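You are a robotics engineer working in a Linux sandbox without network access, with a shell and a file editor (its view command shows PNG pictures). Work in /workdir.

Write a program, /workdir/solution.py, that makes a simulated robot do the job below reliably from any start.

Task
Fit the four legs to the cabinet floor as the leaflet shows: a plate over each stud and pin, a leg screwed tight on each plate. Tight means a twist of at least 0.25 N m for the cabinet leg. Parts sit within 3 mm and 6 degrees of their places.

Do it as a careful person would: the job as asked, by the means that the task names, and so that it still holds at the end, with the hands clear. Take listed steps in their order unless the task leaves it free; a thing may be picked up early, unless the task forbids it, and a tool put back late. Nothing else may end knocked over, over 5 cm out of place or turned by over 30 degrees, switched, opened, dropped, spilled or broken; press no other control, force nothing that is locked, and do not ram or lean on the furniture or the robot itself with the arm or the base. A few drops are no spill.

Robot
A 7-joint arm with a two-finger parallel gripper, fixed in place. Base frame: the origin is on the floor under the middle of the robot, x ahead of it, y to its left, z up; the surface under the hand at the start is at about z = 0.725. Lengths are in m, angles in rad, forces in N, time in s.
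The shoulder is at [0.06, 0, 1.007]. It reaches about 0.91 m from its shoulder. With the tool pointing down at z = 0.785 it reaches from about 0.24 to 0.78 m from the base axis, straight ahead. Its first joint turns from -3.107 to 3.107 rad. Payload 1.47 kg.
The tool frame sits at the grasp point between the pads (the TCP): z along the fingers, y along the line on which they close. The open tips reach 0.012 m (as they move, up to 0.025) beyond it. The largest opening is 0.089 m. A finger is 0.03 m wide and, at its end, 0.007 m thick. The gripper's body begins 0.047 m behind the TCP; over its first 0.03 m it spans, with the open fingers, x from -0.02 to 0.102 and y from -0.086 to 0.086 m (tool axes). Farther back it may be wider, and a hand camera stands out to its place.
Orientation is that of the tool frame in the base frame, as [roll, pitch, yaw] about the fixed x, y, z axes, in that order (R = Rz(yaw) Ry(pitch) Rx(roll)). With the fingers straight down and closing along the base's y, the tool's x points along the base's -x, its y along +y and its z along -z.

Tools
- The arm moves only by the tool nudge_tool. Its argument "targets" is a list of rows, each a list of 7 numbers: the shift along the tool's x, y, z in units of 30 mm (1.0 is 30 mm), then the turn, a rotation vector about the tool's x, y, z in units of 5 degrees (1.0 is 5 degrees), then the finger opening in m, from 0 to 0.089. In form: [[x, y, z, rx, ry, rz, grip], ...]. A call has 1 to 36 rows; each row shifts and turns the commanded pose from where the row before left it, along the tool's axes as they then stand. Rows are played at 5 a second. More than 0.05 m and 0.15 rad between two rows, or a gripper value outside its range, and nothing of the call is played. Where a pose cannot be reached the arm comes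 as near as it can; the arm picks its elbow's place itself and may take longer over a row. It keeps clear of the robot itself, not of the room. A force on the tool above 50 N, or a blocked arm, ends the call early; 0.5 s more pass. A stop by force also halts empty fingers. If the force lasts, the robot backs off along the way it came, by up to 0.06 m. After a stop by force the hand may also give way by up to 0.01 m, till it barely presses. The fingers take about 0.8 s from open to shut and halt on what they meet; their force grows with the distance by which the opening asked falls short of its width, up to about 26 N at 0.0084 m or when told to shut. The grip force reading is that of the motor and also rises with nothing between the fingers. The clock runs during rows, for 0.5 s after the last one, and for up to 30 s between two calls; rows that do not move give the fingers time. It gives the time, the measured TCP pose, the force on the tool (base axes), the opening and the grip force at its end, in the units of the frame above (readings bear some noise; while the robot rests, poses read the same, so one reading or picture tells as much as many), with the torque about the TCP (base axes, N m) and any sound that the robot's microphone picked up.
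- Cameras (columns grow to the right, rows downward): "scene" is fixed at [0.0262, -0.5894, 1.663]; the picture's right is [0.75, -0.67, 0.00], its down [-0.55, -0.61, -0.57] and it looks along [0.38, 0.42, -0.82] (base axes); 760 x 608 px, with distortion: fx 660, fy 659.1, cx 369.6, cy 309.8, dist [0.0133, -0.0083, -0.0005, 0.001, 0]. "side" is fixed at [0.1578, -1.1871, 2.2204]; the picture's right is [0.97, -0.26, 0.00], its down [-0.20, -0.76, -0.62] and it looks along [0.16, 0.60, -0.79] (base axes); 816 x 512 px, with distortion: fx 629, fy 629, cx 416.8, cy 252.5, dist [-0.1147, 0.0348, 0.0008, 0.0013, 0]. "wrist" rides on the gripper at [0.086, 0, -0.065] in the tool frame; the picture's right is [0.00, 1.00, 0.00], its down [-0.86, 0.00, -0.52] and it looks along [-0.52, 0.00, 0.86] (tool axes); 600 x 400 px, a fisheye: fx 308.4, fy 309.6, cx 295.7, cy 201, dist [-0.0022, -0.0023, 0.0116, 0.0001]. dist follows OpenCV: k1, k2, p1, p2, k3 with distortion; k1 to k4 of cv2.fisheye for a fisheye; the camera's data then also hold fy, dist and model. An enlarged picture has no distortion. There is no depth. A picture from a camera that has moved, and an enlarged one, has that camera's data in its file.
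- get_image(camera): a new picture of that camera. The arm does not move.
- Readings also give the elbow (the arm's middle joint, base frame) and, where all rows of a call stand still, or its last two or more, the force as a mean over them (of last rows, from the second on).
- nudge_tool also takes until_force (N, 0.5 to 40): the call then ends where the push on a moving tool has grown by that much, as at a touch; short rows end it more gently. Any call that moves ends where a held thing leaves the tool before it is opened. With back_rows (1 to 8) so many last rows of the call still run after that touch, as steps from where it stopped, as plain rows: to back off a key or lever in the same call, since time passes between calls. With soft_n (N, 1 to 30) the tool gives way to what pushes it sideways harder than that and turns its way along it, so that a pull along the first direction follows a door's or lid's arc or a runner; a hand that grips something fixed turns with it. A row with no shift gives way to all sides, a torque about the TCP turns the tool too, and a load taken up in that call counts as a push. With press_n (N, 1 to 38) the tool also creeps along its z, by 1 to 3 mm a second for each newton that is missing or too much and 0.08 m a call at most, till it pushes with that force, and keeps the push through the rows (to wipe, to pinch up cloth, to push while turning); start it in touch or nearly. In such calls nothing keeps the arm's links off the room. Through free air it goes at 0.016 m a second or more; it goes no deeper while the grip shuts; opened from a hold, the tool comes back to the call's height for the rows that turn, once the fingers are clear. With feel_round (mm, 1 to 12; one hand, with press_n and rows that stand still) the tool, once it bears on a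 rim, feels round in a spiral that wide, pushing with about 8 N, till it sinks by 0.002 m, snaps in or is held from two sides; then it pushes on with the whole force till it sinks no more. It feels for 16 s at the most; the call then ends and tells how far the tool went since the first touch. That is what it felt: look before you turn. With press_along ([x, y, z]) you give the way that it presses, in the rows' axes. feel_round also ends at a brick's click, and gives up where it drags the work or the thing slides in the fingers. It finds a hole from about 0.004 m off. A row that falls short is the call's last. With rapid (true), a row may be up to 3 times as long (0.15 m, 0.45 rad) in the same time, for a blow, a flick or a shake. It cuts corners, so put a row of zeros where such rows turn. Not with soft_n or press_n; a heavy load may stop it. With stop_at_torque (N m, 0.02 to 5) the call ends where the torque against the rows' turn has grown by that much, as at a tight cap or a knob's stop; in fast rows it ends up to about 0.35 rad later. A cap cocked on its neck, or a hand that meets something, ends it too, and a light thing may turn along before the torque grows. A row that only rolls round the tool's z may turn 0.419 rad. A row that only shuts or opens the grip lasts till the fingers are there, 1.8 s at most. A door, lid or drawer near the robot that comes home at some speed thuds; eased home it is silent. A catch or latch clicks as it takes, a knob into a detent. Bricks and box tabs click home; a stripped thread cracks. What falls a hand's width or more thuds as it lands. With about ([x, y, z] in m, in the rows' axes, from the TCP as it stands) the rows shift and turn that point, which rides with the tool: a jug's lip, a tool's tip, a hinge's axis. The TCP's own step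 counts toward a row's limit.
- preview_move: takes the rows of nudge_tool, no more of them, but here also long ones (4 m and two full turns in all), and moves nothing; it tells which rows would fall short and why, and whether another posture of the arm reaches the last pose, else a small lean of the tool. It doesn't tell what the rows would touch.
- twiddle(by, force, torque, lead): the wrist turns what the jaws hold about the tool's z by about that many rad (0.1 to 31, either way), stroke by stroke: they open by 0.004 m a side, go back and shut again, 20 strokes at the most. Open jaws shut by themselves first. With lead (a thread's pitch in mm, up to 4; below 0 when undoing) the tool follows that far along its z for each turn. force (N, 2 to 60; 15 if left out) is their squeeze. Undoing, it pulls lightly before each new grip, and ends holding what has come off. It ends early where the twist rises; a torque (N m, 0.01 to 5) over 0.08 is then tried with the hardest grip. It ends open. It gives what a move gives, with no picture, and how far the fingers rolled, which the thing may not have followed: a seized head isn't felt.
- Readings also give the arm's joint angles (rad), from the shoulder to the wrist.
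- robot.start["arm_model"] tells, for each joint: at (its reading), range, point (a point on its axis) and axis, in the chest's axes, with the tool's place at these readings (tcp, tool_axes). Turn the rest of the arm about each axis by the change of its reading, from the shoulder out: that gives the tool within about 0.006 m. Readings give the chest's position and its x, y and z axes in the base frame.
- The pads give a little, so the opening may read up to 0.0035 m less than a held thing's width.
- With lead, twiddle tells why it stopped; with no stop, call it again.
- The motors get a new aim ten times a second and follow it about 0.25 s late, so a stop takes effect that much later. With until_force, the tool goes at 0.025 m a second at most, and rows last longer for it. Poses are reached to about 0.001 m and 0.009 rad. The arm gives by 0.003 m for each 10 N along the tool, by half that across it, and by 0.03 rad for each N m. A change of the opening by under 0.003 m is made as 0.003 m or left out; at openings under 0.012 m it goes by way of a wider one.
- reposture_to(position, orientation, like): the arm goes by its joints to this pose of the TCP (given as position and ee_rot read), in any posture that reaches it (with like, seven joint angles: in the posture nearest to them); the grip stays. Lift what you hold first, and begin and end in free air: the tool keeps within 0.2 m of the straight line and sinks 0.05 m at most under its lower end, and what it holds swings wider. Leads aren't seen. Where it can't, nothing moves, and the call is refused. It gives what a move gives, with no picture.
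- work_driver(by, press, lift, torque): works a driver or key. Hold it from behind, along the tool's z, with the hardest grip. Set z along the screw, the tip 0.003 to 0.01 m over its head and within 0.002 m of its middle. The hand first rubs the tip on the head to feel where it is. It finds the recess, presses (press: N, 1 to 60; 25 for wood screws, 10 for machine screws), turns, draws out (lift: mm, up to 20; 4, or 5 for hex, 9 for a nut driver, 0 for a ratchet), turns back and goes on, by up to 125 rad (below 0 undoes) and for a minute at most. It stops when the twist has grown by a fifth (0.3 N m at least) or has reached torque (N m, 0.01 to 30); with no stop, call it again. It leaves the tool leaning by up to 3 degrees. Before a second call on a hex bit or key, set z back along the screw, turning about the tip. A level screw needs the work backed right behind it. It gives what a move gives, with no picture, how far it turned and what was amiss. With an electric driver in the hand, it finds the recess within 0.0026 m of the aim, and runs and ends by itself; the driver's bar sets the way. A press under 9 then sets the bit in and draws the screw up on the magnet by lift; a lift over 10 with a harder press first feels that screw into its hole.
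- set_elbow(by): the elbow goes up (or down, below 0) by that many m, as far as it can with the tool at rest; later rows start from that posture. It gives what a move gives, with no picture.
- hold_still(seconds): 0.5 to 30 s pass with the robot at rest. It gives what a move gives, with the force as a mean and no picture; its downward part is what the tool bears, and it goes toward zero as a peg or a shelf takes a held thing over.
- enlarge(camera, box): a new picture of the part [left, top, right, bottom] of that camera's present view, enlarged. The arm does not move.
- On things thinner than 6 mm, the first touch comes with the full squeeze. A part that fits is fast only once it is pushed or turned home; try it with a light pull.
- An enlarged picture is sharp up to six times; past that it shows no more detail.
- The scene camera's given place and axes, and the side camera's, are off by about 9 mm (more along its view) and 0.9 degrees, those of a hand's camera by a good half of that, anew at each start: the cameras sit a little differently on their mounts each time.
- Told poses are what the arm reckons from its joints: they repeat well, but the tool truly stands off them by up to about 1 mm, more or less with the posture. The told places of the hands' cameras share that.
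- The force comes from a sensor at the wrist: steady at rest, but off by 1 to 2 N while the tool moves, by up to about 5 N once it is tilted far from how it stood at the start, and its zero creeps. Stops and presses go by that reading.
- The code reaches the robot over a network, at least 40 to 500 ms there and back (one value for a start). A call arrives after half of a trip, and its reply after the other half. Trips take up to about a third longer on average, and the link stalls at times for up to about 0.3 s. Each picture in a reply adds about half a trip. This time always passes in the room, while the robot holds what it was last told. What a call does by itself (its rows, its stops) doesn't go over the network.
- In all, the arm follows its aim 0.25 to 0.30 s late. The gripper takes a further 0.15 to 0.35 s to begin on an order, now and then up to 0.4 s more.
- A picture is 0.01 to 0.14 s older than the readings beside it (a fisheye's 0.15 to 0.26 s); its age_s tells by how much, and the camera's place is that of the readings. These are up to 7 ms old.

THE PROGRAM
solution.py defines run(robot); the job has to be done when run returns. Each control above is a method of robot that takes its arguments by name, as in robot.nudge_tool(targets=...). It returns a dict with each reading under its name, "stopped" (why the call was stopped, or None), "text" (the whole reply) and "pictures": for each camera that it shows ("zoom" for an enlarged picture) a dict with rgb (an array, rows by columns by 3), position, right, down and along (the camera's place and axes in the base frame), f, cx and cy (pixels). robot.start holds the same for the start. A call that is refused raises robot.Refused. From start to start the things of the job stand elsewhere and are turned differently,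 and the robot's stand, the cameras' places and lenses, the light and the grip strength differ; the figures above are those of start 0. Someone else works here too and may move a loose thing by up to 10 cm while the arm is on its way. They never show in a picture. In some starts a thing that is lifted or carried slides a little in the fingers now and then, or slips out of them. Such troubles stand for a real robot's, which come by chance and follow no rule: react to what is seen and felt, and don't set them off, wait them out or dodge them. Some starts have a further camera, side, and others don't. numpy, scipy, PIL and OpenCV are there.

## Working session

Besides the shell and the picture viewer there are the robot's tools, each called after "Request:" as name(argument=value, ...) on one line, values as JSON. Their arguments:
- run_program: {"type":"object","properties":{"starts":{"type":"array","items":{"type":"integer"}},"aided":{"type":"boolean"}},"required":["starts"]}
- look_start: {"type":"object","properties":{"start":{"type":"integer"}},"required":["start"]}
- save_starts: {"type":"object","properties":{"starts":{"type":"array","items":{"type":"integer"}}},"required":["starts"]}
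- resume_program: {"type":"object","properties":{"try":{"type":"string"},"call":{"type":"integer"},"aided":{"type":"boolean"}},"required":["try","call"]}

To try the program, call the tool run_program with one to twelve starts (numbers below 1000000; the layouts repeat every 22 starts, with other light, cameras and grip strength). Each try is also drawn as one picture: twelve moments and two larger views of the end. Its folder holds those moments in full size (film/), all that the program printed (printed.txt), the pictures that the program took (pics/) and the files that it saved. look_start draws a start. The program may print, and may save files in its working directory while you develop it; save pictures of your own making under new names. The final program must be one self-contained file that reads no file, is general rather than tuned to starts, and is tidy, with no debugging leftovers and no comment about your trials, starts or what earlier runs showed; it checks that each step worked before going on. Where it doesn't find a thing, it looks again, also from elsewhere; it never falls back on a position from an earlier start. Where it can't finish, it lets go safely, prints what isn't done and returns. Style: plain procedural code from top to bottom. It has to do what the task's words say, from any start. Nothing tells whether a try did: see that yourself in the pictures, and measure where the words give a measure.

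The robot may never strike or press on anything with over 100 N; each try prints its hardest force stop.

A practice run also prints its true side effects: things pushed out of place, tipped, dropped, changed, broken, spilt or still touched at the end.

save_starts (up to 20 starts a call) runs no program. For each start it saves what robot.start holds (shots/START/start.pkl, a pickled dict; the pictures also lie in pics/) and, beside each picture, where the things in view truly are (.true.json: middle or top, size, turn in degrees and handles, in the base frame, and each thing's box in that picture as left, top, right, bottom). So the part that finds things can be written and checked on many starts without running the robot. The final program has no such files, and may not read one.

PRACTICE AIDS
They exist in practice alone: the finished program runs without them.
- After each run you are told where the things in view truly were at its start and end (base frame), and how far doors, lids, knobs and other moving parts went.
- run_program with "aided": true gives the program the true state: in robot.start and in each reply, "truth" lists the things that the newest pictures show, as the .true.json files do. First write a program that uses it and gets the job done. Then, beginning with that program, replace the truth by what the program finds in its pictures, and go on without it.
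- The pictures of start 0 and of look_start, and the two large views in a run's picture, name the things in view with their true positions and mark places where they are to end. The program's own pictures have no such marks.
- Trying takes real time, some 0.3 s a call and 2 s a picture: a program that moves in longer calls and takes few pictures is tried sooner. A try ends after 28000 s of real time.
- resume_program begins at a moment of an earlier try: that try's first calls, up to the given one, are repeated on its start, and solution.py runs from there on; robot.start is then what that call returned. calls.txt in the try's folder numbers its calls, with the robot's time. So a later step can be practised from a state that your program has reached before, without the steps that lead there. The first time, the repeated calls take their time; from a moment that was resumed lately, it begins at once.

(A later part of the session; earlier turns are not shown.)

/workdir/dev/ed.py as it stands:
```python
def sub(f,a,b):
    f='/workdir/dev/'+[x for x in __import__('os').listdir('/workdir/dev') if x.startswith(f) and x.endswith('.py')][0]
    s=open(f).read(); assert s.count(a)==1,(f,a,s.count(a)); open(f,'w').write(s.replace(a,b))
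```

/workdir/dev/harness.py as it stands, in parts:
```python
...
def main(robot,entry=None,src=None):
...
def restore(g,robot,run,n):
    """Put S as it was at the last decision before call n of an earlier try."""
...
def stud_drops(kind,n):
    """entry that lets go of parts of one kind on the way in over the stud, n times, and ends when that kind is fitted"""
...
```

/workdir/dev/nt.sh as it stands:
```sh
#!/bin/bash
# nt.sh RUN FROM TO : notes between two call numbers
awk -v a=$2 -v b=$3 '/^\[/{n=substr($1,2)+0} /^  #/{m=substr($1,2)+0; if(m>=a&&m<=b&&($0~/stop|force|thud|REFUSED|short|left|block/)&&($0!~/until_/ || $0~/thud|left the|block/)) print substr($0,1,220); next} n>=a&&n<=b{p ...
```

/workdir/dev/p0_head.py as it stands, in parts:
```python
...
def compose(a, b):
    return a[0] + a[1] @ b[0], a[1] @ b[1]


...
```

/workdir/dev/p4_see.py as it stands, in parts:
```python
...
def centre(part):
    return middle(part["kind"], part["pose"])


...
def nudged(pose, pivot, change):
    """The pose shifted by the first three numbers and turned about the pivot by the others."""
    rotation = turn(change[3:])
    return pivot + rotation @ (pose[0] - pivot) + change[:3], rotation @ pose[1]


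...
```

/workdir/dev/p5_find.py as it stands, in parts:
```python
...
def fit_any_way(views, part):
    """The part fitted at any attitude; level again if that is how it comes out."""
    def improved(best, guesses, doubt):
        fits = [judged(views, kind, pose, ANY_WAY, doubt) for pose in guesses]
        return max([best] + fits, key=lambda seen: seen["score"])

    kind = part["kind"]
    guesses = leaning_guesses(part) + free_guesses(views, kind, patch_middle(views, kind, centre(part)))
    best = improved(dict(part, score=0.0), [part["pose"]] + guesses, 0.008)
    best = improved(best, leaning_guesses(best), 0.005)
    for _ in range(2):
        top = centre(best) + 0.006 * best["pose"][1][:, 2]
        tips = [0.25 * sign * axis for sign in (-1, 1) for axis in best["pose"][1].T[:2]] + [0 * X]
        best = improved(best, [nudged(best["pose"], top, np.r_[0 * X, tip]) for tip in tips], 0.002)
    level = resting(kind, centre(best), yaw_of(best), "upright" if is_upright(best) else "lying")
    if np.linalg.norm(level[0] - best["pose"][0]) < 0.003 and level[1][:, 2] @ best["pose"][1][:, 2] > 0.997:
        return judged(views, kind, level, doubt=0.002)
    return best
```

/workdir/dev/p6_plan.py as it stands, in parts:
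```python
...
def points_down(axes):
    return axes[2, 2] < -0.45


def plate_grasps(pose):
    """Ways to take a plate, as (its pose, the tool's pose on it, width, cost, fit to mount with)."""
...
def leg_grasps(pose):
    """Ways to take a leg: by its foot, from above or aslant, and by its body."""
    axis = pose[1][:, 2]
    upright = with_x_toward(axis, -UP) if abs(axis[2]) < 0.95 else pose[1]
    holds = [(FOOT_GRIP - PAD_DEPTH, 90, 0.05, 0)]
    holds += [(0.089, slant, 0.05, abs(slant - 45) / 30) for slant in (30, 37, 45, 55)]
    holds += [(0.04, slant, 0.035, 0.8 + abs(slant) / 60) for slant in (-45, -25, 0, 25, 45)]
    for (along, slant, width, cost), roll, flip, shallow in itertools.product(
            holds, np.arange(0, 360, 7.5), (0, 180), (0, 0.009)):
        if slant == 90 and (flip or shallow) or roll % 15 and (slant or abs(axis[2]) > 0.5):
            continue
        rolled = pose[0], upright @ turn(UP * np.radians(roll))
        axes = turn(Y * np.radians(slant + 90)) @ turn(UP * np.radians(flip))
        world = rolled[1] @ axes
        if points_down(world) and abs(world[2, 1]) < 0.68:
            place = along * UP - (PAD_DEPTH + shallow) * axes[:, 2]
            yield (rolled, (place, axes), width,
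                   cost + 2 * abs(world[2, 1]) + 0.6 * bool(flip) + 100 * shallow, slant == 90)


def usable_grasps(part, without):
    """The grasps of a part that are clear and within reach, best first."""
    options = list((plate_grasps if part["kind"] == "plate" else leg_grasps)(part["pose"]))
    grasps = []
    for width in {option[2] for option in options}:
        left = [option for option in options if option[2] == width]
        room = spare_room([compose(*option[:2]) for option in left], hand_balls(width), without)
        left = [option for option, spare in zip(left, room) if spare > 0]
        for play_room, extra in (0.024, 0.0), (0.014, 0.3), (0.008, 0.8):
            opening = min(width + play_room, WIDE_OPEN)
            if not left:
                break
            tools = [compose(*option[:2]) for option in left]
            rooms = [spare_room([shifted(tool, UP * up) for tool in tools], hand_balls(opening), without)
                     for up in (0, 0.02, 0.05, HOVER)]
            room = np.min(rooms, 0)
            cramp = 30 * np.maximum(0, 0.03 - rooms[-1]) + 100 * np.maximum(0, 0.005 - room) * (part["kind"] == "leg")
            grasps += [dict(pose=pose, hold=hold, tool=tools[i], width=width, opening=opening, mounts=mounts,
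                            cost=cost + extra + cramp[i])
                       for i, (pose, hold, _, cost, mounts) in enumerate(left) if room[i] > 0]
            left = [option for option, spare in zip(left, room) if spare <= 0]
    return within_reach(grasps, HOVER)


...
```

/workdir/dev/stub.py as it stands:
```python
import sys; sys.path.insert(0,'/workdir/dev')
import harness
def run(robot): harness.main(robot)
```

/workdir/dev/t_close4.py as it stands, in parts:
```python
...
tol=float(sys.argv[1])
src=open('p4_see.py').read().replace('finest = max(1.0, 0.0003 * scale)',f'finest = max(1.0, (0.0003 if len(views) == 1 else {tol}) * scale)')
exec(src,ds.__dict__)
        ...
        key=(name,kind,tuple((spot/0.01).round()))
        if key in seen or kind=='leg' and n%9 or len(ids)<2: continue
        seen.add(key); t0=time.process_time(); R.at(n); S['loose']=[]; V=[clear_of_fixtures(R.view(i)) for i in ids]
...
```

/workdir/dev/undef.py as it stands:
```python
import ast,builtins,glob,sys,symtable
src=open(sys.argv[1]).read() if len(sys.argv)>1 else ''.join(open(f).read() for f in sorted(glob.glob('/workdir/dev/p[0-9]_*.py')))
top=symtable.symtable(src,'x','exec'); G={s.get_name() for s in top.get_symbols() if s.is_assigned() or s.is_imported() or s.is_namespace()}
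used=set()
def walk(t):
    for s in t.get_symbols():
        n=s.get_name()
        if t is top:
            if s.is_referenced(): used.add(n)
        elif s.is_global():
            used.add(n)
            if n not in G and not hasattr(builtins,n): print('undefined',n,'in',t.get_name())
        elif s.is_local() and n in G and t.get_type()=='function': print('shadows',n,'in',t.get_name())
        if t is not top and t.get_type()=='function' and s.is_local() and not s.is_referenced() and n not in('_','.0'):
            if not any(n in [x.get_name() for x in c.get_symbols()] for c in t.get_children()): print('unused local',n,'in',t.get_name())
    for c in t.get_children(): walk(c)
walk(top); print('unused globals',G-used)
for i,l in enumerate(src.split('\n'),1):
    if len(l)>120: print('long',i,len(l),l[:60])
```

View /workdir/view/a.png

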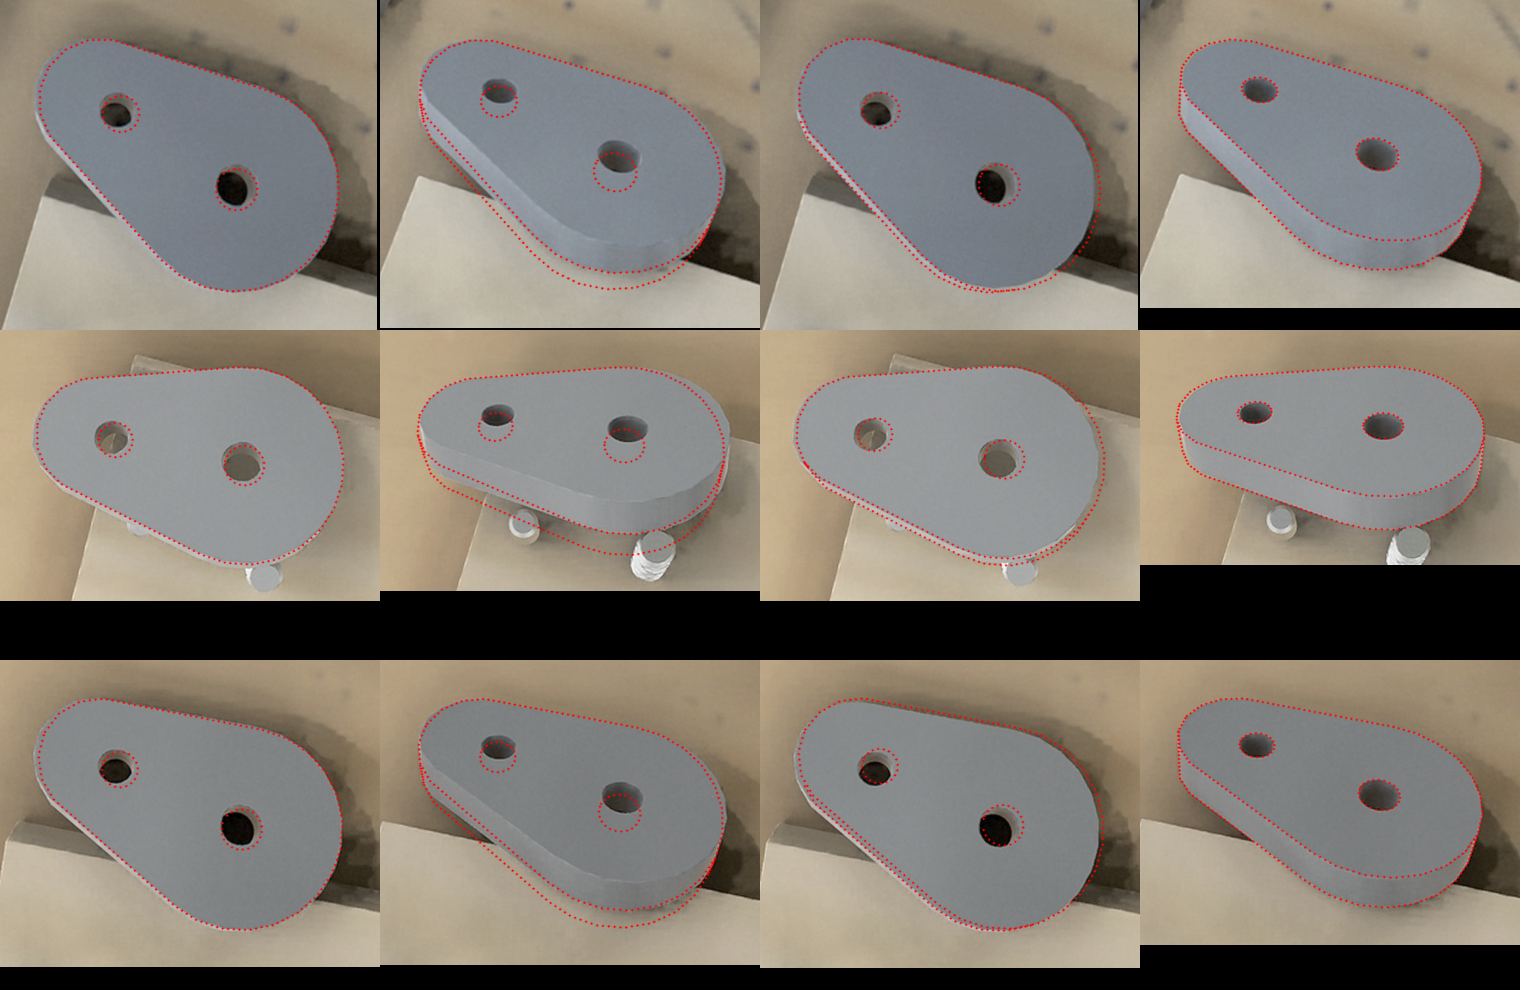

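```bash
cd /workdir/dev; export OMP_NUM_THREADS=1 OPENBLAS_NUM_THREADS=1 PYTHONPATH=/workdir/dev:$PYTHONPATH; cat > /tmp/e.py <<'E'
from ed import sub
sub('p5','''    for _ in range(2):
        top = centre(best) + 0.006 * best["pose"][1][:, 2]
        tips = [0.25 * sign * axis for sign in (-1, 1) for axis in best["pose"][1].T[:2]] + [0 * X]
        best = improved(best, [nudged(best["pose"], top, np.r_[0 * X, tip]) for tip in tips], 0.002)
''','''    for jolts in np.random.default_rng(0).normal(size=(2, 16, 6)) * (0.003, 0.003, 0.003, 0.25, 0.25, 0):
        best = improved(best, [nudged(best["pose"], centre(best), jolt) for jolt in jolts], 0.002)
''')
sub('p4','finest = max(1.0, 0.0003 * scale)','finest = max(1.0, 0.0003 * min(2, len(views)) * scale)')
sub('p6','''    options = list((plate_grasps if part["kind"] == "plate" else leg_grasps)(part["pose"]))
    grasps = []
''','''    options = list((plate_grasps if part["kind"] == "plate" else leg_grasps)(part["pose"]))
    if part["kind"] == "plate" and part["pose"][1][2, 2] < 0.5:
        options += plate_grasps(compose(part["pose"], (UP * PLATE_THICKNESS, DOWN)))
    options = [option for option in options if points_down(option[0][1] @ option[1][1])]
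    grasps = []
''')
sub('p6','''        if points_down(world) and abs(world[2, 1]) < 0.68:''','''        if abs(world[2, 1]) < 0.68:''')
s=open('t_close4.py').read().replace("kind=='leg' and n%9","kind=='leg' and n%4"); open('t_close4.py','w').write(s)
E
python /tmp/e.py; (timeout 570 python t_close4.py 0 017_start40 016_start18 016_start31 > /tmp/a.txt 2>&1 &) ; timeout 560 python t_close4.py 0 017_start23 017_start25 > /tmp/b.txt 2>&1; sleep 20; paste /tmp/a.txt /tmp/b.txt
```

```text
40 137 p tilt 0 d 1 ang 0 s 0.69 4s	23 60 p tilt 31 d 1 ang 32 s 0.71 4s
40 271 p tilt 59 d 2 ang 59 s 0.8 5s	23 77 p tilt 31 d 1 ang 31 s 0.69 4s
40 317 p tilt 0 d 1 ang 0 s 0.69 4s	23 145 p tilt 31 d 2 ang 31 s 0.63 4s
40 367 p tilt 22 d 1 ang 22 s 0.85 4s	23 167 p tilt 0 d 1 ang 0 s 0.64 4s
40 433 p tilt 90 d 2 ang 90 s 0.48 4s	23 328 p tilt 0 d 1 ang 0 s 0.61 4s
40 549 p tilt 0 d 1 ang 0 s 0.73 4s	23 431 p tilt 25 d 1 ang 25 s 0.78 4s
40 864 l tilt 88 d 1 ang 88 s 0.66 6s	23 483 p tilt 0 d 0 ang 0 s 0.56 4s
40 1032 l tilt 88 d 1 ang 88 s 0.67 8s	23 487 p tilt 35 d 1 ang 35 s 0.6 4s
40 1036 l tilt 88 d 1 ang 88 s 0.78 6s	23 492 p tilt 35 d 15 ang 15 s 0.14 5s
18 277 p tilt 14 d 1 ang 14 s 0.73 4s	23 661 p tilt 25 d 2 ang 26 s 0.68 4s
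18 500 l tilt 88 d 0 ang 88 s 0.76 6s	23 737 p tilt 20 d 2 ang 20 s 0.77 4s
18 560 l tilt 88 d 1 ang 88 s 0.74 6s	23 760 p tilt 0 d 1 ang 0 s 0.63 4s
18 604 l tilt 88 d 1 ang 88 s 0.61 6s	23 800 l tilt 88 d 1 ang 88 s 0.8 6s
18 644 l tilt 88 d 1 ang 88 s 0.76 6s	23 804 l tilt 88 d 1 ang 88 s 0.74 6s
31 126 p tilt 0 d 2 ang 0 s 0.21 4s	23 912 l tilt 88 d 1 ang 88 s 0.67 6s
31 293 p tilt 12 d 2 ang 11 s 0.76 4s	25 105 p tilt 30 d 2 ang 31 s 0.57 4s
	25 183 p tilt 27 d 3 ang 27 s 0.55 4s
	25 285 p tilt 26 d 2 ang 26 s 0.64 5s
	25 348 p tilt 0 d 3 ang 0 s 0.53 4s
	25 418 p tilt 0 d 3 ang 0 s 0.43 4s
	25 423 p tilt 0 d 2 ang 0 s 0.38 4s
```

```bash
cd /workdir; cat > solution.py <<'E'
import sys; sys.path.insert(0,'/workdir/dev')
import harness
def entry(g,robot):
    S=harness.restore(g,robot,'017_start40',590); S['failures']=0
    g['work'](); g['get_clear'](); print(g['left_to_do']())
def run(robot): harness.main(robot,entry)
E
```

```text
(no output)
```

Request:
resume_program(try="017_start40", call=590, aided=true)

```text
start 40: the program ran to its end; ended at 2428 s after 336 calls; force stops 0; side effects: none; picture: runs/018_start40/film.png
truly, at the start (base frame, m): cabinet floor panel middle [0.516, 0.122, 0.747], turned -89.0 degrees; leg plate middle [0.716, 0.462, 0.731], turned -10.0 degrees; leg plate middle [0.555, 0.431, 0.731], turned 82.0 degrees; leg plate middle [0.351, -0.234, 0.731], turned 46.0 degrees; leg plate middle [0.739, -0.183, 0.731], turned -67.0 degrees; cabinet leg middle [0.425, 0.536, 0.749], turned 84.0 degrees; cabinet leg middle [0.474, -0.388, 0.749], turned -10.0 degrees; cabinet leg middle [0.467, -0.243, 0.749], turned -50.0 degrees; cabinet leg middle [0.56, 0.612, 0.749], turned 76.0 degrees
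truly, at the end (base frame, m): cabinet floor panel middle [0.513, 0.12, 0.747], turned -90.0 degrees; leg plate middle [0.441, 0.326, 0.749], turned 90.0 degrees; leg plate middle [0.585, 0.326, 0.749], turned 90.0 degrees; leg plate middle [0.439, -0.085, 0.749], turned -90.0 degrees; leg plate middle [0.584, -0.086, 0.749], turned -90.0 degrees; cabinet leg middle [0.441, 0.31, 0.805], turned 94.0 degrees; cabinet leg middle [0.584, -0.07, 0.805], turned -109.0 degrees; cabinet leg middle [0.44, -0.07, 0.805], turned -8.0 degrees; cabinet leg middle [0.585, 0.31, 0.805], turned -73.0 degrees; leaflet middle [0.799, 0.17, 0.858], turned -90.0 degrees
[614] Trouble: a plate slipped out of the fingers.
[796] Trouble: a leg slipped out of the fingers.
[815] Trouble: there is no clear way.
[845] Trouble: a leg slipped out of the fingers.
[868] Trouble: a leg slipped out of the fingers.
[]
```

```bash
cd /workdir/dev; grep -n "repost" -B3 -A2 ../runs/018_start40/notes.txt | cut -c1-210 | head -30; ./nt.sh 018_start40 590 640 | grep -v "^ leg\|> get_clear\|> take" | cut -c1-150;  ./nt.sh 018_start40 785 880 | grep -v "> get_clear\|> take" | cut -c1-170
```

```text
369-  #825 nudge_t target=4 t=2114.7 p=[0.4374, -0.3475, 0.9442] F=[-0.4, -1.8, -0.9] o=0.0697 q=[-2.5, 0.4, 1.6, 2.5, -1.3, 0.0, 0.8]   (1s)
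370-  #826 nudge_t target=2 t=2117.0 p=[0.4362, -0.3483, 0.9452] F=[-0.5, -1.7, -0.5] o=0.0885 q=[-2.6, 0.4, 1.6, 2.5, -1.3, 0.0, 0.8]   (1s)
371-  #827 nudge_t target=9 t=2119.7 p=[0.5765, -0.4377, 1.1135] F=[-0.2, -1.6, -0.7] o=0.0885 q=[-1.9, 0.7, 1.5, 1.7, -0.9, 0.7, 0.4]   (1s)
372:  #828 repostu  t=2122.2 p=[0.4562, -0.3663, 1.0573] F=[-0.6, -0.7, -1.7] o=0.0885 q=[-0.7, 0.2, -0.0, 1.5, -0.0, 1.4, 0.0]   (1s)
373-  #829 nudge_t target=24 t=2127.7 p=[0.3968, 0.3455, 1.0981] F=[-0.4, -0.8, -1.9] o=0.0885 q=[0.0, -0.5, 0.6, 2.2, 0.5, 0.8, -0.3]   (2s)
374-  #830 set_elb by=0.2 t=2128.8 p=[0.3966, 0.3446, 1.0975] F=[-0.8, -0.7, -2.2] o=0.0885 q=[0.2, -0.4, 0.5, 2.2, 0.4, 0.8, -0.3]  ['out of reach, approached as far as the arm can: row 1'] (0s)
--
400-  #847 nudge_t target=5 t=2161.2 p=[0.4486, -0.3419, 0.9443] F=[-0.5, -1.3, -0.8] o=0.0535 q=[-2.6, 0.3, 1.8, 2.5, -0.6, 0.2, 0.2]   (1s)
401-  #848 nudge_t target=2 t=2162.9 p=[0.4487, -0.3422, 0.9445] F=[-0.7, -1.5, -0.8] o=0.0888 q=[-2.6, 0.3, 1.8, 2.5, -0.6, 0.2, 0.2]   (1s)
402-  #849 nudge_t target=8 t=2165.2 p=[0.5641, -0.4156, 1.0934] F=[-0.5, -1.5, -0.9] o=0.0888 q=[-1.8, 0.4, 1.2, 1.7, -0.5, 0.7, 0.1]   (1s)
403:  #850 repostu  t=2167.5 p=[0.4655, -0.357, 1.0567] F=[-0.7, -0.6, -1.2] o=0.0888 q=[-0.7, 0.2, -0.0, 1.5, 0.0, 1.4, -0.0]   (1s)
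404-  #851 nudge_t target=24 t=2173.1 p=[0.3943, 0.3454, 1.0947] F=[-0.9, -0.7, -2.1] o=0.0888 q=[0.1, -0.5, 0.6, 2.2, 0.5, 0.8, -0.3]   (2s)
405-  #852 set_elb by=0.2 t=2174.3 p=[0.3947, 0.345, 1.095] F=[-1.0, -0.4, -2.1] o=0.0888 q=[0.2, -0.4, 0.5, 2.3, 0.4, 0.8, -0.3]  ['out of reach, approached as far as the arm can: row 1'] (0s)
[590 1s] next_move plate [454.1 -84.6 766.9] ax[ 1.9 -96.3 -26.8] s0.45 -> lying [544.1 49.9 743. ] costs 3.4 1.2 w0.085 o0.089 z[-74.3 16.6 -64.9]
[592 5s] look_at_part plate [453.5 -83.9 766.9] ax[ 1.3 -96.3 -26.8] s0.51 found 0.62
[594 7s] feel_to left 0.5 xy [0.2 0.2] F[-0.1, 1.5, -1.6]
[595 8s] feel_to left 0.6 xy [0.1 0.4] F[0.2, 1.3, -1.3]
[598 12s] > set_down
[601 19s] look_in_hand True [20.4 15.7 13.2] x[-16.7 -97.6 14.2] z[-71.7 2.2 -69.7] found 0.72
[603 23s] feel_to left -0.2 xy [-0.1 0.7] F[-0.2, 1.4, -1.8]
[604 25s] feel_to left 8.4 xy [0.1 0.3] F[0.0, 1.3, -1.2]
[606 27s] next_move plate [544.1 65.4 749. ] ax[ 0. 100. 0.] s1.00 -> station 3 [441.9 -68.8 743. ] costs 0.3 1.1 w0.054 o0.078 z[ 0. 0. -100.]
[608 30s] look_at_part plate [535.4 67.5 749. ] ax[22. 97.5 0. ] s0.77 found 0.80
[610 32s] feel_to left 0.4 xy [-0.3 -0.4] F[-0.4, 0.3, -1.3]
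[611 33s] feel_to left 0.1 xy [-0.4 -0.2] F[0.0, 0.3, -1.0]
 #614 nudge_t target=3 t=1349.1 p=[0.5319, 0.0523, 0.8283] F=[0.2, 0.4, -1.2] o=0.0039 q=[0.1, 0.2, -0.0, 2.2, 0.0, 0.7, 1.9] stopped in row 3: the he
[614 37s] PRINT Trouble: a plate slipped out of the fingers.
[626 56s] survey panel [516.6 119.1 743. ] rv[-0. 0. 90.1] leaflet [707.5 175. 725. ] rv[0. 0. 0.]
 plate [538.6 66.4 749. ] ax[32.7 94.5 -0. ] s0.86
[626 57s] next_move plate [538.6 66.4 749. ] ax[32.7 94.5 -0. ] s0.86 -> station 3 [444.9 -71. 743. ] costs 0.2 1.0 w0.054 o0.078 z[ -0. -0. -100.]
[628 62s] look_at_part plate [536.4 67.9 749. ] ax[32.9 94.4 0. ] s0.79 found 0.82
[630 64s] feel_to left 0.1 xy [ 0.1 -0.5] F[-0.1, 0.4, -1.2]
[631 65s] feel_to left -0.5 xy [-0.1 -0.3] F[0.0, 0.5, -1.5]
[634 69s] > mount
[637 77s] see_seat [441. -68.7 743. ] rv[ -0. -0. -89.5] {'plate': (0.82), 'station': (0.57)}
[639 79s] look_in_hand True [-0. 0.1 23.5] x[-100. -0.4 -0.3] z[ 0.3 0.6 -100. ] found 0.80
[785 671s] feel_to left 8.8 xy [ 0.2 -0.3] F[-0.8, 0.3, -2.6]
[787 674s] next_move leg [ 474.1 -389.7 775. ] ax[ 0. 0. 100.] s1.00 -> station 2 [586.6 -70.5 755. ] costs 0.2 1.9 w0.05 o0.074 z[ 0. 0. -100.]
[790 677s] look_at_part leg [ 475.3 -388.7 775. ] ax[ -0. 0. 100.] s0.80 found 0.88
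[792 679s] feel_to left 0.5 xy [0.1 0.3] F[-0.5, -0.3, -1.0]
[793 679s] feel_to left 0.3 xy [0.1 0.1] F[-0.8, -0.3, -1.0]
 #796 nudge_t target=3 t=2053.5 p=[0.4754, -0.3884, 0.8798] F=[-0.9, -0.4, -1.1] o=0.0367 q=[-0.4, 0.4, -0.4, 1.8, 0.2, 1.0, 0.7] stopped in row 3: the held thing left th
[796 682s] PRINT Trouble: a leg slipped out of the fingers.
[807 699s] survey panel [516.8 118.2 743. ] rv[-0. 0. 90.1] leaflet [707.5 175. 725. ] rv[0. 0. 0.]
 leg [ 422.4 -376.7 748.8] ax[-93.8 34.5 3.6] s0.70
[807 700s] next_move leg [ 422.4 -376.7 748.8] ax[-93.8 34.5 3.6] s0.70 -> upright [ 452.4 -346.7 725. ] costs 1.9 0.6 w0.05 o0.074 z[ 57.7 -40.7 -70.8]
[809 705s] look_at_part leg [ 422.3 -374.7 748.8] ax[-94. 33.8 3.6] s0.77 found 0.83
[811 707s] feel_to left 0.3 xy [-0.2 -0.5] F[-0.6, -1.7, -1.1]
[812 708s] feel_to left 0.4 xy [-0.1 -0.1] F[-0.5, -1.9, -0.7]
[815 711s] > set_down
[815 717s] PRINT Trouble: there is no clear way.
[816 721s] > put_back
[816 722s] > set_down
[819 725s] look_in_hand True [62.7 -1.1 83.3] x[-72.3 0.7 69.1] z[-69. 1.3 -72.3] found 0.84
[821 728s] feel_to left -0.4 xy [0.6 0.3] F[-0.7, -1.7, -1.5]
[822 730s] feel_to left 9.5 xy [ 0.5 -0.2] F[-0.7, -1.7, -0.7]
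[837 750s] survey panel [517. 117.8 743. ] rv[-0. 0. 90.] leaflet [705. 172.5 725. ] rv[0. 0. 0.]
 leg [ 488.4 -367.6 748.8] ax[-85.8 51.2 3.6] s0.70
[837 751s] next_move leg [ 488.4 -367.6 748.8] ax[-85.8 51.2 3.6] s0.70 -> upright [ 488.4 -367.6 725. ] costs 0.7 0.5 w0.05 o0.074 z[ 49.2 -29.4 -82. ]
[839 756s] look_at_part leg [ 488. -365.6 748.8] ax[-85.8 51.2 3.6] s0.81 found 0.86
[841 758s] feel_to left 0.1 xy [-0.4 -0.1] F[-0.7, -1.3, -0.8]
[842 758s] feel_to left -0.4 xy [-0.3 0.3] F[-0.7, -1.3, -0.6]
 #845 nudge_t target=3 t=2157.6 p=[0.4492, -0.3421, 0.8201] F=[-0.5, -1.4, -0.6] o=0.0375 q=[-1.2, 0.3, 0.4, 2.5, -0.4, -0.2, 0.1] stopped in row 3: the held thing left t
[845 762s] PRINT Trouble: a leg slipped out of the fingers.
[859 780s] survey panel [517.2 118.7 743. ] rv[-0. 0. 90.] leaflet [705. 175. 725.] rv[0. 0. 0.]
 leg [ 496.3 -366.8 748.8] ax[-94.4 32.9 3.6] s0.68
[859 781s] next_move leg [ 496.3 -366.8 748.8] ax[-94.4 32.9 3.6] s0.68 -> upright [ 496.3 -366.8 725. ] costs 1.8 0.5 w0.05 o0.074 z[ 75.4 -26.3 -60.3]
[862 786s] look_at_part leg [ 495.2 -365.8 748.8] ax[-94.3 33. 3.6] s0.77 found 0.82
[864 788s] feel_to left -0.6 xy [0.3 0.1] F[-0.9, -1.7, -0.7]
[865 788s] feel_to left 0.7 xy [0.3 0.6] F[-0.7, -1.6, -0.8]
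 #868 nudge_t target=3 t=2203.6 p=[0.4495, -0.3489, 0.8166] F=[-0.5, -2.0, -1.0] o=0.0199 q=[-1.4, 0.6, 0.4, 2.5, -0.7, -0.7, -0.1] stopped in row 3: the held thing left 
[868 791s] PRINT Trouble: a leg slipped out of the fingers.
```

```bash
cd /workdir; cat > solution.py <<'E'
import sys; sys.path.insert(0,'/workdir/dev')
import harness
harness.SEED=1
def run(robot): harness.main(robot,harness.stud_drops('leg',6))
E
```

```text
(no output)
```

Request:
run_program(starts=[45,50,52,55], aided=true)

```text
start 45: the program ran to its end; ended at 1324 s after 536 calls; force stops 0; side effects: none; picture: runs/019_start45/film.png
truly, at the start (base frame, m): cabinet floor panel middle [0.504, -0.025, 0.747], turned -91.0 degrees; leg plate middle [0.571, 0.29, 0.731], turned 96.0 degrees; leg plate middle [0.48, 0.277, 0.731], turned 7.0 degrees; leg plate middle [0.393, -0.335, 0.731], turned 108.0 degrees; leg plate middle [0.629, -0.402, 0.731], turned -38.0 degrees; cabinet leg middle [0.697, 0.403, 0.749], turned 49.0 degrees; cabinet leg middle [0.393, -0.492, 0.749], turned 121.0 degrees; cabinet leg middle [0.762, -0.405, 0.749], turned 123.0 degrees; cabinet leg middle [0.391, 0.337, 0.749], turned -123.0 degrees; leaflet middle [0.804, 0.099, 0.858], turned -103.0 degrees
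truly, at the end (base frame, m): cabinet floor panel middle [0.504, -0.025, 0.747], turned -91.0 degrees; leg plate middle [0.579, 0.18, 0.749], turned 89.0 degrees; leg plate middle [0.435, 0.182, 0.749], turned 89.0 degrees; leg plate middle [0.429, -0.23, 0.749], turned -89.0 degrees; leg plate middle [0.573, -0.232, 0.749], turned -91.0 degrees; cabinet leg middle [0.435, 0.166, 0.805], turned -143.0 degrees; cabinet leg middle [0.393, -0.492, 0.749], turned 121.0 degrees; cabinet leg middle [0.54, -0.096, 0.793], turned -10.0 degrees; cabinet leg middle [0.579, 0.164, 0.805], turned 53.0 degrees; leaflet middle [0.804, 0.099, 0.858], turned -103.0 degrees
[136] Trouble: practice drop.
[203] Trouble: a leg slipped out of the fingers.
[245] Trouble: practice drop.
[353] Trouble: practice drop.
[401] Trouble: practice drop.
[459] Trouble: practice drop.
[504] Trouble: practice drop.
[536] All four legs are fitted and tight.

start 50: the program ran to its end; ended at 1891 s after 614 calls; force stops 0; side effects: none; picture: runs/019_start50/film.png
truly, at the start (base frame, m): cabinet floor panel middle [0.514, 0.002, 0.747], turned -87.0 degrees; leg plate middle [0.502, 0.536, 0.731], turned 26.0 degrees; leg plate middle [0.419, 0.332, 0.731], turned 168.0 degrees; leg plate middle [0.457, -0.308, 0.731], turned -156.0 degrees; leg plate middle [0.616, -0.306, 0.731], turned 180.0 degrees; cabinet leg middle [0.617, 0.325, 0.749], turned 135.0 degrees; cabinet leg middle [0.54, -0.485, 0.749], turned -85.0 degrees; cabinet leg middle [0.668, -0.462, 0.749], turned -153.0 degrees; cabinet leg middle [0.655, 0.506, 0.749], turned -176.0 degrees
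truly, at the end (base frame, m): cabinet floor panel middle [0.514, 0.002, 0.747], turned -87.0 degrees; leg plate middle [0.577, 0.211, 0.749], turned 93.0 degrees; leg plate middle [0.433, 0.204, 0.749], turned 93.0 degrees; leg plate middle [0.451, -0.207, 0.749], turned -87.0 degrees; leg plate middle [0.595, -0.2, 0.749], turned -87.0 degrees; cabinet leg middle [0.578, 0.195, 0.805], turned -53.0 degrees; cabinet leg middle [0.451, -0.191, 0.805], turned 171.0 degrees; cabinet leg middle [0.594, -0.185, 0.805], turned -100.0 degrees; cabinet leg middle [0.434, 0.189, 0.805], turned 74.0 degrees
[153] Trouble: practice drop.
[200] Trouble: practice drop.
[349] Trouble: practice drop.
[394] Trouble: practice drop.
[461] Trouble: practice drop.
[567] Trouble: practice drop.
[614] All four legs are fitted and tight.

start 52: the program ran to its end; ended at 964 s after 454 calls; force stops 0; side effects: none; picture: runs/019_start52/film.png
truly, at the start (base frame, m): cabinet floor panel middle [0.539, 0.125, 0.747], turned -85.0 degrees; leg plate middle [0.401, 0.435, 0.731], turned -142.0 degrees; leg plate middle [0.35, 0.553, 0.731], turned 174.0 degrees; leg plate middle [0.323, -0.089, 0.731], turned 172.0 degrees; leg plate middle [0.709, -0.196, 0.731], turned 16.0 degrees; cabinet leg middle [0.463, 0.586, 0.749], turned -98.0 degrees; cabinet leg middle [0.713, -0.314, 0.749], turned -51.0 degrees; cabinet leg middle [0.526, -0.222, 0.749], turned 151.0 degrees; cabinet leg middle [0.569, 0.533, 0.749], turned 105.0 degrees
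truly, at the end (base frame, m): cabinet floor panel middle [0.539, 0.125, 0.747], turned -85.0 degrees; leg plate middle [0.45, 0.323, 0.749], turned 95.0 degrees; leg plate middle [0.593, 0.336, 0.749], turned 95.0 degrees; leg plate middle [0.485, -0.087, 0.749], turned -85.0 degrees; leg plate middle [0.629, -0.074, 0.749], turned -85.0 degrees; cabinet leg middle [0.463, 0.586, 0.749], turned -98.0 degrees; cabinet leg middle [0.713, -0.314, 0.749], turned -51.0 degrees; cabinet leg middle [0.588, 0.037, 0.793], turned 142.0 degrees; cabinet leg middle [0.569, 0.533, 0.749], turned 105.0 degrees; leaflet middle [0.829, 0.102, 0.858], turned -84.0 degrees
[70] Trouble: the fingers missed the plate.
[159] Trouble: practice drop.
[225] Trouble: practice drop.
[270] Trouble: practice drop.
[313] Trouble: practice drop.
[357] Trouble: practice drop.
[423] Trouble: practice drop.
[454] All four legs are fitted and tight.

start 55: the program ran to its end; ended at 1721 s after 659 calls; force stops 0; side effects: none; picture: runs/019_start55/film.png
truly, at the start (base frame, m): cabinet floor panel middle [0.462, 0.054, 0.747], turned -66.0 degrees; leg plate middle [0.632, 0.417, 0.731], turned -119.0 degrees; leg plate middle [0.344, 0.423, 0.731], turned -64.0 degrees; leg plate middle [0.363, -0.307, 0.731], turned 144.0 degrees; leg plate middle [0.501, -0.378, 0.731], turned 149.0 degrees; cabinet leg middle [0.516, 0.535, 0.749], turned -170.0 degrees; cabinet leg middle [0.519, -0.516, 0.749], turned -170.0 degrees; cabinet leg middle [0.666, -0.393, 0.749], turned 42.0 degrees; cabinet leg middle [0.489, 0.402, 0.749], turned -111.0 degrees; leaflet middle [0.795, -0.078, 0.858], turned -93.0 degrees
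truly, at the end (base frame, m): cabinet floor panel middle [0.462, 0.054, 0.747], turned -66.0 degrees; leg plate middle [0.312, 0.212, 0.749], turned 114.0 degrees; leg plate middle [0.444, 0.272, 0.749], turned 114.0 degrees; leg plate middle [0.481, -0.162, 0.749], turned -66.0 degrees; leg plate middle [0.612, -0.103, 0.749], turned -66.0 degrees; cabinet leg middle [0.319, 0.198, 0.805], turned 159.0 degrees; cabinet leg middle [0.519, -0.516, 0.749], turned -170.0 degrees; cabinet leg middle [0.666, -0.393, 0.749], turned 42.0 degrees; cabinet leg middle [0.45, 0.257, 0.805], turned 81.0 degrees
[36] Trouble: a plate slipped out of the fingers.
[96] Trouble: the fingers missed the plate.
[136] Trouble: a plate slipped out of the fingers.
[189] Trouble: a leg slipped out of the fingers.
[235] Trouble: practice drop.
[285] Trouble: practice drop.
[370] Trouble: practice drop.
[415] Trouble: practice drop.
[464] Trouble: practice drop.
[545] Trouble: a leg slipped out of the fingers.
[594] Trouble: practice drop.
[659] All four legs are fitted and tight.
```

```bash
cd /workdir/runs; grep -n "#6[5-9] \|#7[01] \|^\[6[4-9] \|^\[7[01] " 019_start52/notes.txt | cut -c1-330; echo; grep -n "#9[1-7] \|^\[9[0-7] " 019_start55/notes.txt | cut -c1-330;  grep -n "#3[3-6] \|#13[2-6] " 019_start55/notes.txt | cut -c1-250
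```

```text
103:  #65 get_image  (1s)
104:[65 147s] look_at_part plate [323.3 -89.2 731. ] ax[-98.9  14.7  -0. ] s0.76 found 0.84 cpu0.1
105:  #66 nudge_t target=1 t=151.2 p=[0.3397, -0.0928, 0.8133] F=[-0.1, -0.1, 0.0] o=0.0777 q=[-0.3, -0.0, -0.0, 2.5, -0.1, 1.0, -0.1]   (1s)
106:  #67 nudge_t target=10,until_=7 t=154.0 p=[0.341, -0.0914, 0.7658] F=[0.3, -0.1, 0.1] o=0.0777 q=[-0.3, 0.1, -0.0, 2.6, -0.1, 0.8, -0.1]   (2s)
107:[67 149s] feel_to left 0.2 xy [1.  0.3] F[0.3, -0.1, 0.1] cpu0.0
108:  #68 nudge_t target=5,until_=7 t=155.8 p=[0.3392, -0.0911, 0.7538] F=[0.6, -0.5, -0.1] o=0.0777 q=[-0.3, 0.1, -0.0, 2.6, -0.1, 0.8, -0.1]   (1s)
109:[68 150s] feel_to left 0.2 xy [-0.8  0.6] F[0.6, -0.5, -0.1] cpu0.0
110:  #69 nudge_t target=2 t=157.5 p=[0.3392, -0.0911, 0.7539] F=[0.4, -0.3, 0.0] o=0.0415 q=[-0.3, 0.1, -0.0, 2.6, -0.1, 0.8, -0.1]   (1s)
111:  #70 nudge_t target=2 t=159.2 p=[0.3392, -0.0911, 0.7539] F=[0.3, -0.3, 0.0] o=0.0777 q=[-0.3, 0.1, -0.0, 2.6, -0.1, 0.8, -0.1]   (1s)
112:[70 152s] PRINT Trouble: the fingers missed the plate.
113:[70 152s] > get_clear
114:  #71 nudge_t target=6 t=161.2 p=[0.3389, -0.092, 0.9041] F=[0.5, -0.5, -0.1] o=0.0777 q=[-0.3, -0.2, -0.0, 2.4, -0.1, 1.3, -0.1]   (1s)

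146:  #91 get_image  (1s)
147:[91 192s] look_at_part plate [ 501.3 -378.1  731. ] ax[-85.7  51.5  -0. ] s0.80 found 0.87 cpu0.1
148:  #92 nudge_t target=1 t=213.7 p=[0.5137, -0.3864, 0.8096] F=[0.6, -0.3, -0.4] o=0.0775 q=[-0.5, 0.6, -0.2, 1.7, 0.2, 0.9, -0.3]   (1s)
149:  #93 nudge_t target=10,until_=7 t=216.5 p=[0.514, -0.3862, 0.7618] F=[0.0, -0.1, -0.1] o=0.0775 q=[-0.5, 0.7, -0.2, 1.7, 0.2, 0.8, -0.3]   (2s)
150:[93 195s] feel_to left 0.0 xy [-0.6 -0.2] F[0.0, -0.1, -0.1] cpu0.0
151:  #94 nudge_t target=5,until_=7 t=218.3 p=[0.5143, -0.387, 0.7528] F=[-0.4, 0.8, 4.3] o=0.0781 q=[-0.5, 0.7, -0.2, 1.7, 0.2, 0.8, -0.3]   (1s)
152:[94 196s] feel_to left 3.0 xy [-0.3 -1. ] F[-0.4, 0.8, 4.3] cpu0.0
153:  #95 nudge_t target=2 t=220.1 p=[0.517, -0.3865, 0.7538] F=[1.2, 0.9, 5.1] o=0.0441 q=[-0.5, 0.7, -0.2, 1.7, 0.2, 0.8, -0.3]   (2s)
154:  #96 nudge_t target=2 t=222.8 p=[0.5166, -0.3874, 0.7547] F=[0.0, -0.2, -0.1] o=0.0781 q=[-0.5, 0.7, -0.2, 1.7, 0.2, 0.8, -0.3]   (3s)
155:[96 201s] PRINT Trouble: the fingers missed the plate.
156:[96 201s] > get_clear
157:  #97 nudge_t target=6 t=224.8 p=[0.5139, -0.3859, 0.8988] F=[-0.2, 0.0, -0.4] o=0.0781 q=[-0.5, 0.5, -0.2, 1.6, 0.1, 1.1, -0.2]   (1s)
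50:  #33 nudge_t target=2 t=88.7 p=[0.3759, -0.3158, 0.7505] F=[0.0, 0.0, 0.7] o=0.054 q=[-0.1, 0.4, -0.6, 2.3, 0.5, 0.5, -0.5]   (1s)
51:  #34 nudge_t target=2 t=89.9 p=[0.3758, -0.3158, 0.7505] F=[0.0, 0.0, 0.7] o=0.054 q=[-0.1, 0.4, -0.6, 2.3, 0.5, 0.5, -0.5]   (1s)
52:  #35 nudge_t target=2 t=91.1 p=[0.3752, -0.3167, 0.8101] F=[-0.1, 0.0, -0.6] o=0.054 q=[-0.0, 0.2, -0.7, 2.3, 0.3, 0.6, -0.3]   (1s)
54:  #36 nudge_t target=30 t=93.4 p=[0.4046, -0.2897, 0.8107] F=[0.0, -0.3, 0.1] o=0.0 q=[-0.1, 0.2, -0.6, 2.3, 0.2, 0.7, -0.8] stopped in row 7: the held thing left the tool; the commanded pose is now the measured one  (2s)
214:  #132 nudge_t target=10,until_=7 t=308.1 p=[0.6386, 0.4296, 0.7657] F=[0.8, -0.6, 0.2] o=0.0775 q=[0.4, 0.9, 0.3, 1.4, -0.2, 0.5, -0.4]   (1s)
216:  #133 nudge_t target=5,until_=7 t=309.9 p=[0.6386, 0.4296, 0.754] F=[0.9, -0.6, 0.0] o=0.0775 q=[0.4, 1.0, 0.3, 1.4, -0.2, 0.5, -0.4]   (1s)
218:  #134 nudge_t target=2 t=312.5 p=[0.6388, 0.4297, 0.7544] F=[0.5, -0.7, 1.9] o=0.054 q=[0.4, 1.0, 0.3, 1.4, -0.2, 0.5, -0.4]   (2s)
219:  #135 nudge_t target=2 t=313.7 p=[0.6385, 0.4299, 0.7544] F=[1.4, -1.1, 2.5] o=0.054 q=[0.4, 1.0, 0.3, 1.4, -0.2, 0.5, -0.4]   (1s)
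220:  #136 nudge_t target=3 t=315.4 p=[0.6384, 0.4296, 0.8127] F=[0.6, -0.5, 0.1] o=0.0076 q=[0.3, 0.9, 0.4, 1.4, -0.2, 0.6, -0.4] stopped in row 3: the held thing left the tool; the commanded pose is now the measured one  (1s)
```

```bash
cd /workdir/dev; ./nt.sh 019_start52 60 95 | grep -v "^ leg\|> get_clear\|> take" | cut -c1-150; echo; ./nt.sh 019_start55 88 118 | grep -v "^ leg\|> get_clear\|> take" | cut -c1-150; grep -c repost ../runs/019*/notes.txt; grep -h "mount\b.*calibrate\|calibrate" ../runs/019*/notes.txt
```

```text
[63 142s] see_fitted [ 0.3 -0.1 -0.3] ang 0.009 0.77
[63 142s] PRINT A plate is fitted at corner 3.
[63 143s] next_move plate [323.4 -87.7 731. ] ax[-98.9 14.8 -0. ] s0.69 -> lying [366.8 -95.4 725. ] costs 0.8 0.4 w0.054 o0.078 z[-33.8 5. -94. ]
[65 147s] look_at_part plate [323.3 -89.2 731. ] ax[-98.9 14.7 -0. ] s0.76 found 0.84
[67 149s] feel_to left 0.2 xy [1. 0.3] F[0.3, -0.1, 0.1]
[68 150s] feel_to left 0.2 xy [-0.8 0.6] F[0.6, -0.5, -0.1]
[70 152s] PRINT Trouble: the fingers missed the plate.
[81 175s] survey panel [540.3 126.7 743. ] rv[ 0. -0. 95.1] leaflet [737.5 95. 725. ] rv[0. 0. 5.2]
 plate [350. 556.3 731. ] ax[-99.3 11.9 0. ] s0.70
 plate [367.8 -5. 731. ] ax[-100. 0.4 0. ] s0.69
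[81 176s] next_move plate [367.8 -5. 731. ] ax[-100. 0.4 0. ] s0.69 -> station 3 [485.3 -68.9 743. ] costs 0.4 0.8 w0.054 o0.078 z[ -0. -0. -100.]
[83 184s] look_at_part plate [368.6 -6.8 731. ] ax[-100. 0.8 -0. ] s0.74 found 0.80
[85 187s] feel_to left -0.4 xy [0. 0.3] F[0.6, 0.1, -0.1]
[86 188s] feel_to left 1.0 xy [0.5 0.3] F[0.5, 0.3, -0.4]
[89 191s] > mount
[91 195s] see_seat [484.5 -70.5 743. ] rv[ 0. 0. -85.1] {'plate': (0.8), 'station': (0.58), 'stud': (0.69)}
[93 198s] look_in_hand True [-0.9 0.4 24.8] x[-100. 1.3 0.3] z[ -0.3 0.4 -100. ] found 0.78

[88 187s] see_fitted [-0.5 0.6 0.1] ang 0.009 0.77
[88 187s] PRINT A plate is fitted at corner 2.
[88 187s] next_move plate [ 501.5 -376.7 731. ] ax[-85.9 51.2 -0. ] s0.81 -> station 2 [604.9 -89.8 743. ] costs 0.3 1.9 w0.054 o0.078 z[ 0. -0. -100.
[91 192s] look_at_part plate [ 501.3 -378.1 731. ] ax[-85.7 51.5 -0. ] s0.80 found 0.87
[93 195s] feel_to left 0.0 xy [-0.6 -0.2] F[0.0, -0.1, -0.1]
[94 196s] feel_to left 3.0 xy [-0.3 -1. ] F[-0.4, 0.8, 4.3]
[96 201s] PRINT Trouble: the fingers missed the plate.
[108 227s] survey panel [462.7 56.2 743. ] rv[ -0. -0. 114.1] leaflet [702.5 -72.5 725. ] rv[ 0. 0. -3.4]
 plate [ 558.5 -365.7 731. ] ax[-89.2 45.1 -0. ] s0.75
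 plate [631.9 418.9 731. ] ax[-48.2 -87.6 0. ] s0.73
[108 228s] next_move plate [ 558.5 -365.7 731. ] ax[-89.2 45.1 -0. ] s0.75 -> station 2 [606. -87.7 743. ] costs 0.2 1.7 w0.054 o0.078 z[ 0. 0. -100.]
[110 237s] look_at_part plate [ 557.9 -366.8 731. ] ax[-89.1 45.3 -0. ] s0.79 found 0.86
[112 240s] feel_to left -0.5 xy [-0.4 0.1] F[0.2, 0.0, 0.1]
[113 241s] feel_to left -0.1 xy [ 0.3 -0.7] F[0.1, -0.1, 0.3]
[116 244s] > mount
../runs/019_start45/notes.txt:0
../runs/019_start50/notes.txt:2
../runs/019_start52/notes.txt:0
../runs/019_start55/notes.txt:1
[21 50s] calibrate True [-5.3  1.3  1.6  3.8  0.7  4.2] cpu3.0
[24 59s] calibrate True [-1.7  1.8 -7.6  0.4  4.2 -5.2] cpu3.4
[20 49s] calibrate True [ 2.8  1.5 -3.2  2.3 -3.3 -7.4] cpu3.1
[26 56s] calibrate True [-1.3  0.8 -3.1  0.9  0.2 11.9] cpu3.4
```

```bash
cd /workdir/dev; export OMP_NUM_THREADS=1 OPENBLAS_NUM_THREADS=1 PYTHONPATH=/workdir/dev:$PYTHONPATH; cat > /tmp/e.py <<'E'
from ed import sub
sub('p7','''        except Mishap as mishap:
            print(f"Trouble: {mishap}.")''','''        except (Mishap, S["robot"].Refused, ValueError, cv2.error) as mishap:
            print(f"Trouble: {mishap}.")''')
E
python /tmp/e.py; python undef.py | grep -v "unused local"; cat t_plan.py | head -30; (timeout 560 python t_plan.py q 0 1 2 3 4 5 6 7 8 9 > /tmp/a.txt 2>&1 &) ; timeout 560 python t_plan.py q 10 11 12 13 14 15 16 17 18 19 > /tmp/b.txt 2>&1; sleep 20; cat /tmp/a.txt /tmp/b.txt | cut -c1-200; cp stub.py ../solution.py; df -h /workdir | tail -1
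```

```text
shadows azimuth in postures
shadows azimuth in unwind
shadows azimuth in survey_views
unused globals {'run'}
from ds import *
import json,pickle
def layout(s):
    T={}
    for f in glob.glob(f'/workdir/shots/{s}/pics/*.true.json'):
        for t in json.load(open(f))['things']: T[(t['name'],tuple(t['centre']))]=t
    return list(T.values())
def setup(s,rng=None):
    st=pickle.load(open(f'/workdir/shots/{s}/start.pkl','rb')); S.clear(); read_arm(st); T=layout(s)
    S.update(reply=dict(st),failures=0,held=None,loose=[],fitted=[],slack=[],grip=0.0); S['aim']=measured()
    for t in T:
        k,p=true_pose(t)
        if k=='panel': S['panel']=p
        elif t['name']=='leaflet':
            R=turn(UP*np.radians((t['yaw']+180)%180-90)); S['leaflet']=(np.r_[t['centre'][:2],0.725]-0.093*R[:,0],R)
    for t in T:
        k,p=true_pose(t)
        if k in KINDS: S['loose'].append(dict(kind=k,pose=resting(k,middle(k,p),bearing(p[1][:,0 if k=='plate' else 2])),score=1))
    LF={2:(.7675,-.0225,-5.2),5:(.76,-.145,5.2),12:(.81,.0075,-1.7),17:(.78,.165,13.8)}
    if s in LF: S['leaflet']=(np.r_[LF[s][:2],0.725],turn(UP*np.radians(LF[s][2])))
    if 'leaflet' not in S: S['leaflet']=(np.r_[S['panel'][0][:2],0.725]+0.3*X,np.eye(3))
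    note_table_top()
    if rng is not None:
        for part in S['loose']:
            for _ in range(30):
                c=middle(part['kind'],part['pose'])+heading(rng.uniform(0,7))*rng.uniform(0,0.1); p=resting(part['kind'],c,rng.uniform(0,7))
                if floor_at(c)<0.73 and clearance(to_world(p,part_points(part['kind']))+0.011*UP,part).min()>0.008 and gap(c,S['shoulder'])<0.85 and c[0]>0.3: part['pose']=p; break
def jump(pose,q=None,check=True):
    if q is None: q=postures([pose])[0][0]
    q,ok=solve_joints(pose[0][None],pose[1][None],q[None]); h=0
0 p>s p>s p>s p>l p>s l>u l>s l>l l>u l>s l>u l>s l>u l>s 13s
1 p>s p>s p>s p>s l>u l>s l>u l>s l>l l>u l>s l>l l>u l>s 13s
2 p>s p>s p>s p>l p>s l>l l>u l>s l>u l>s l>u l>s l>l l>u l>s 14s
3 p>s p>s p>s p>s l>l l>u l>s l>u l>s l>u l>s l>u l>s 12s
4 p>s p>s p>s p>s l>u l>s l>u l>s l>l l>u l>s l>l l>u l>s 12s
5 p>s p>s p>s p>l p>s l>u l>s l>l l>u l>s l>u l>s l>u l>s 12s
6 p>s p>s p>s p>s l>u l>s l>l l>u l>s l>u l>s l>l l>u l>s 15s
7 p>s p>s p>s p>s l>u l>s l>u l>s l>l l>u l>s l>l l>u l>s 15s
8 p>s p>s p>l p>s p>s l>u l>s l>u l>s l>u l>s l>l l>u l>s 15s
9 p>s p>s p>s p>s l>u l>s l>u l>s l>u l>s l>l l>u l>s 13s
10 p>s p>s p>s p>s l>u l>s l>u l>s l>u l>s l>l l>u l>s 14s
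11 p>s p>s p>s p>l p>s l>l l>u l>s l>l l>u l>s l>u l>s l>l l>u l>s 15s
12 p>s p>s p>s p>l p>s l>l l>u l>s l>u l>s l>u l>s l>u l>s 12s
13 p>s p>s p>s p>s l>u l>s l>l l>u l>s l>u l>s l>l l>u l>s 12s
14 p>s p>s p>s p>l p>s l>u l>s l>u l>s l>u l>s l>l l>u l>s 13s
15 p>s p>s p>l p>s p>s l>u l>s l>u l>s l>u l>s l>l l>u l>s 15s
16 p>s p>s p>s p>l p>s l>u l>s l>u l>s l>u l>s l>u l>s 11s
17 p>s p>s p>l p>s p>s l>u l>s l>u l>s l>l l>u l>s l>u l>s 12s
18 p>s p>s p>s p>l p>s l>u l>s l>u l>s l>u l>s l>u l>s 11s
19 p>s p>s p>s p>s l>u l>s l>u l>s l>l l>u l>s l>u l>s 14s
/dev/vda        252G  3.3G   78G   5% /
```

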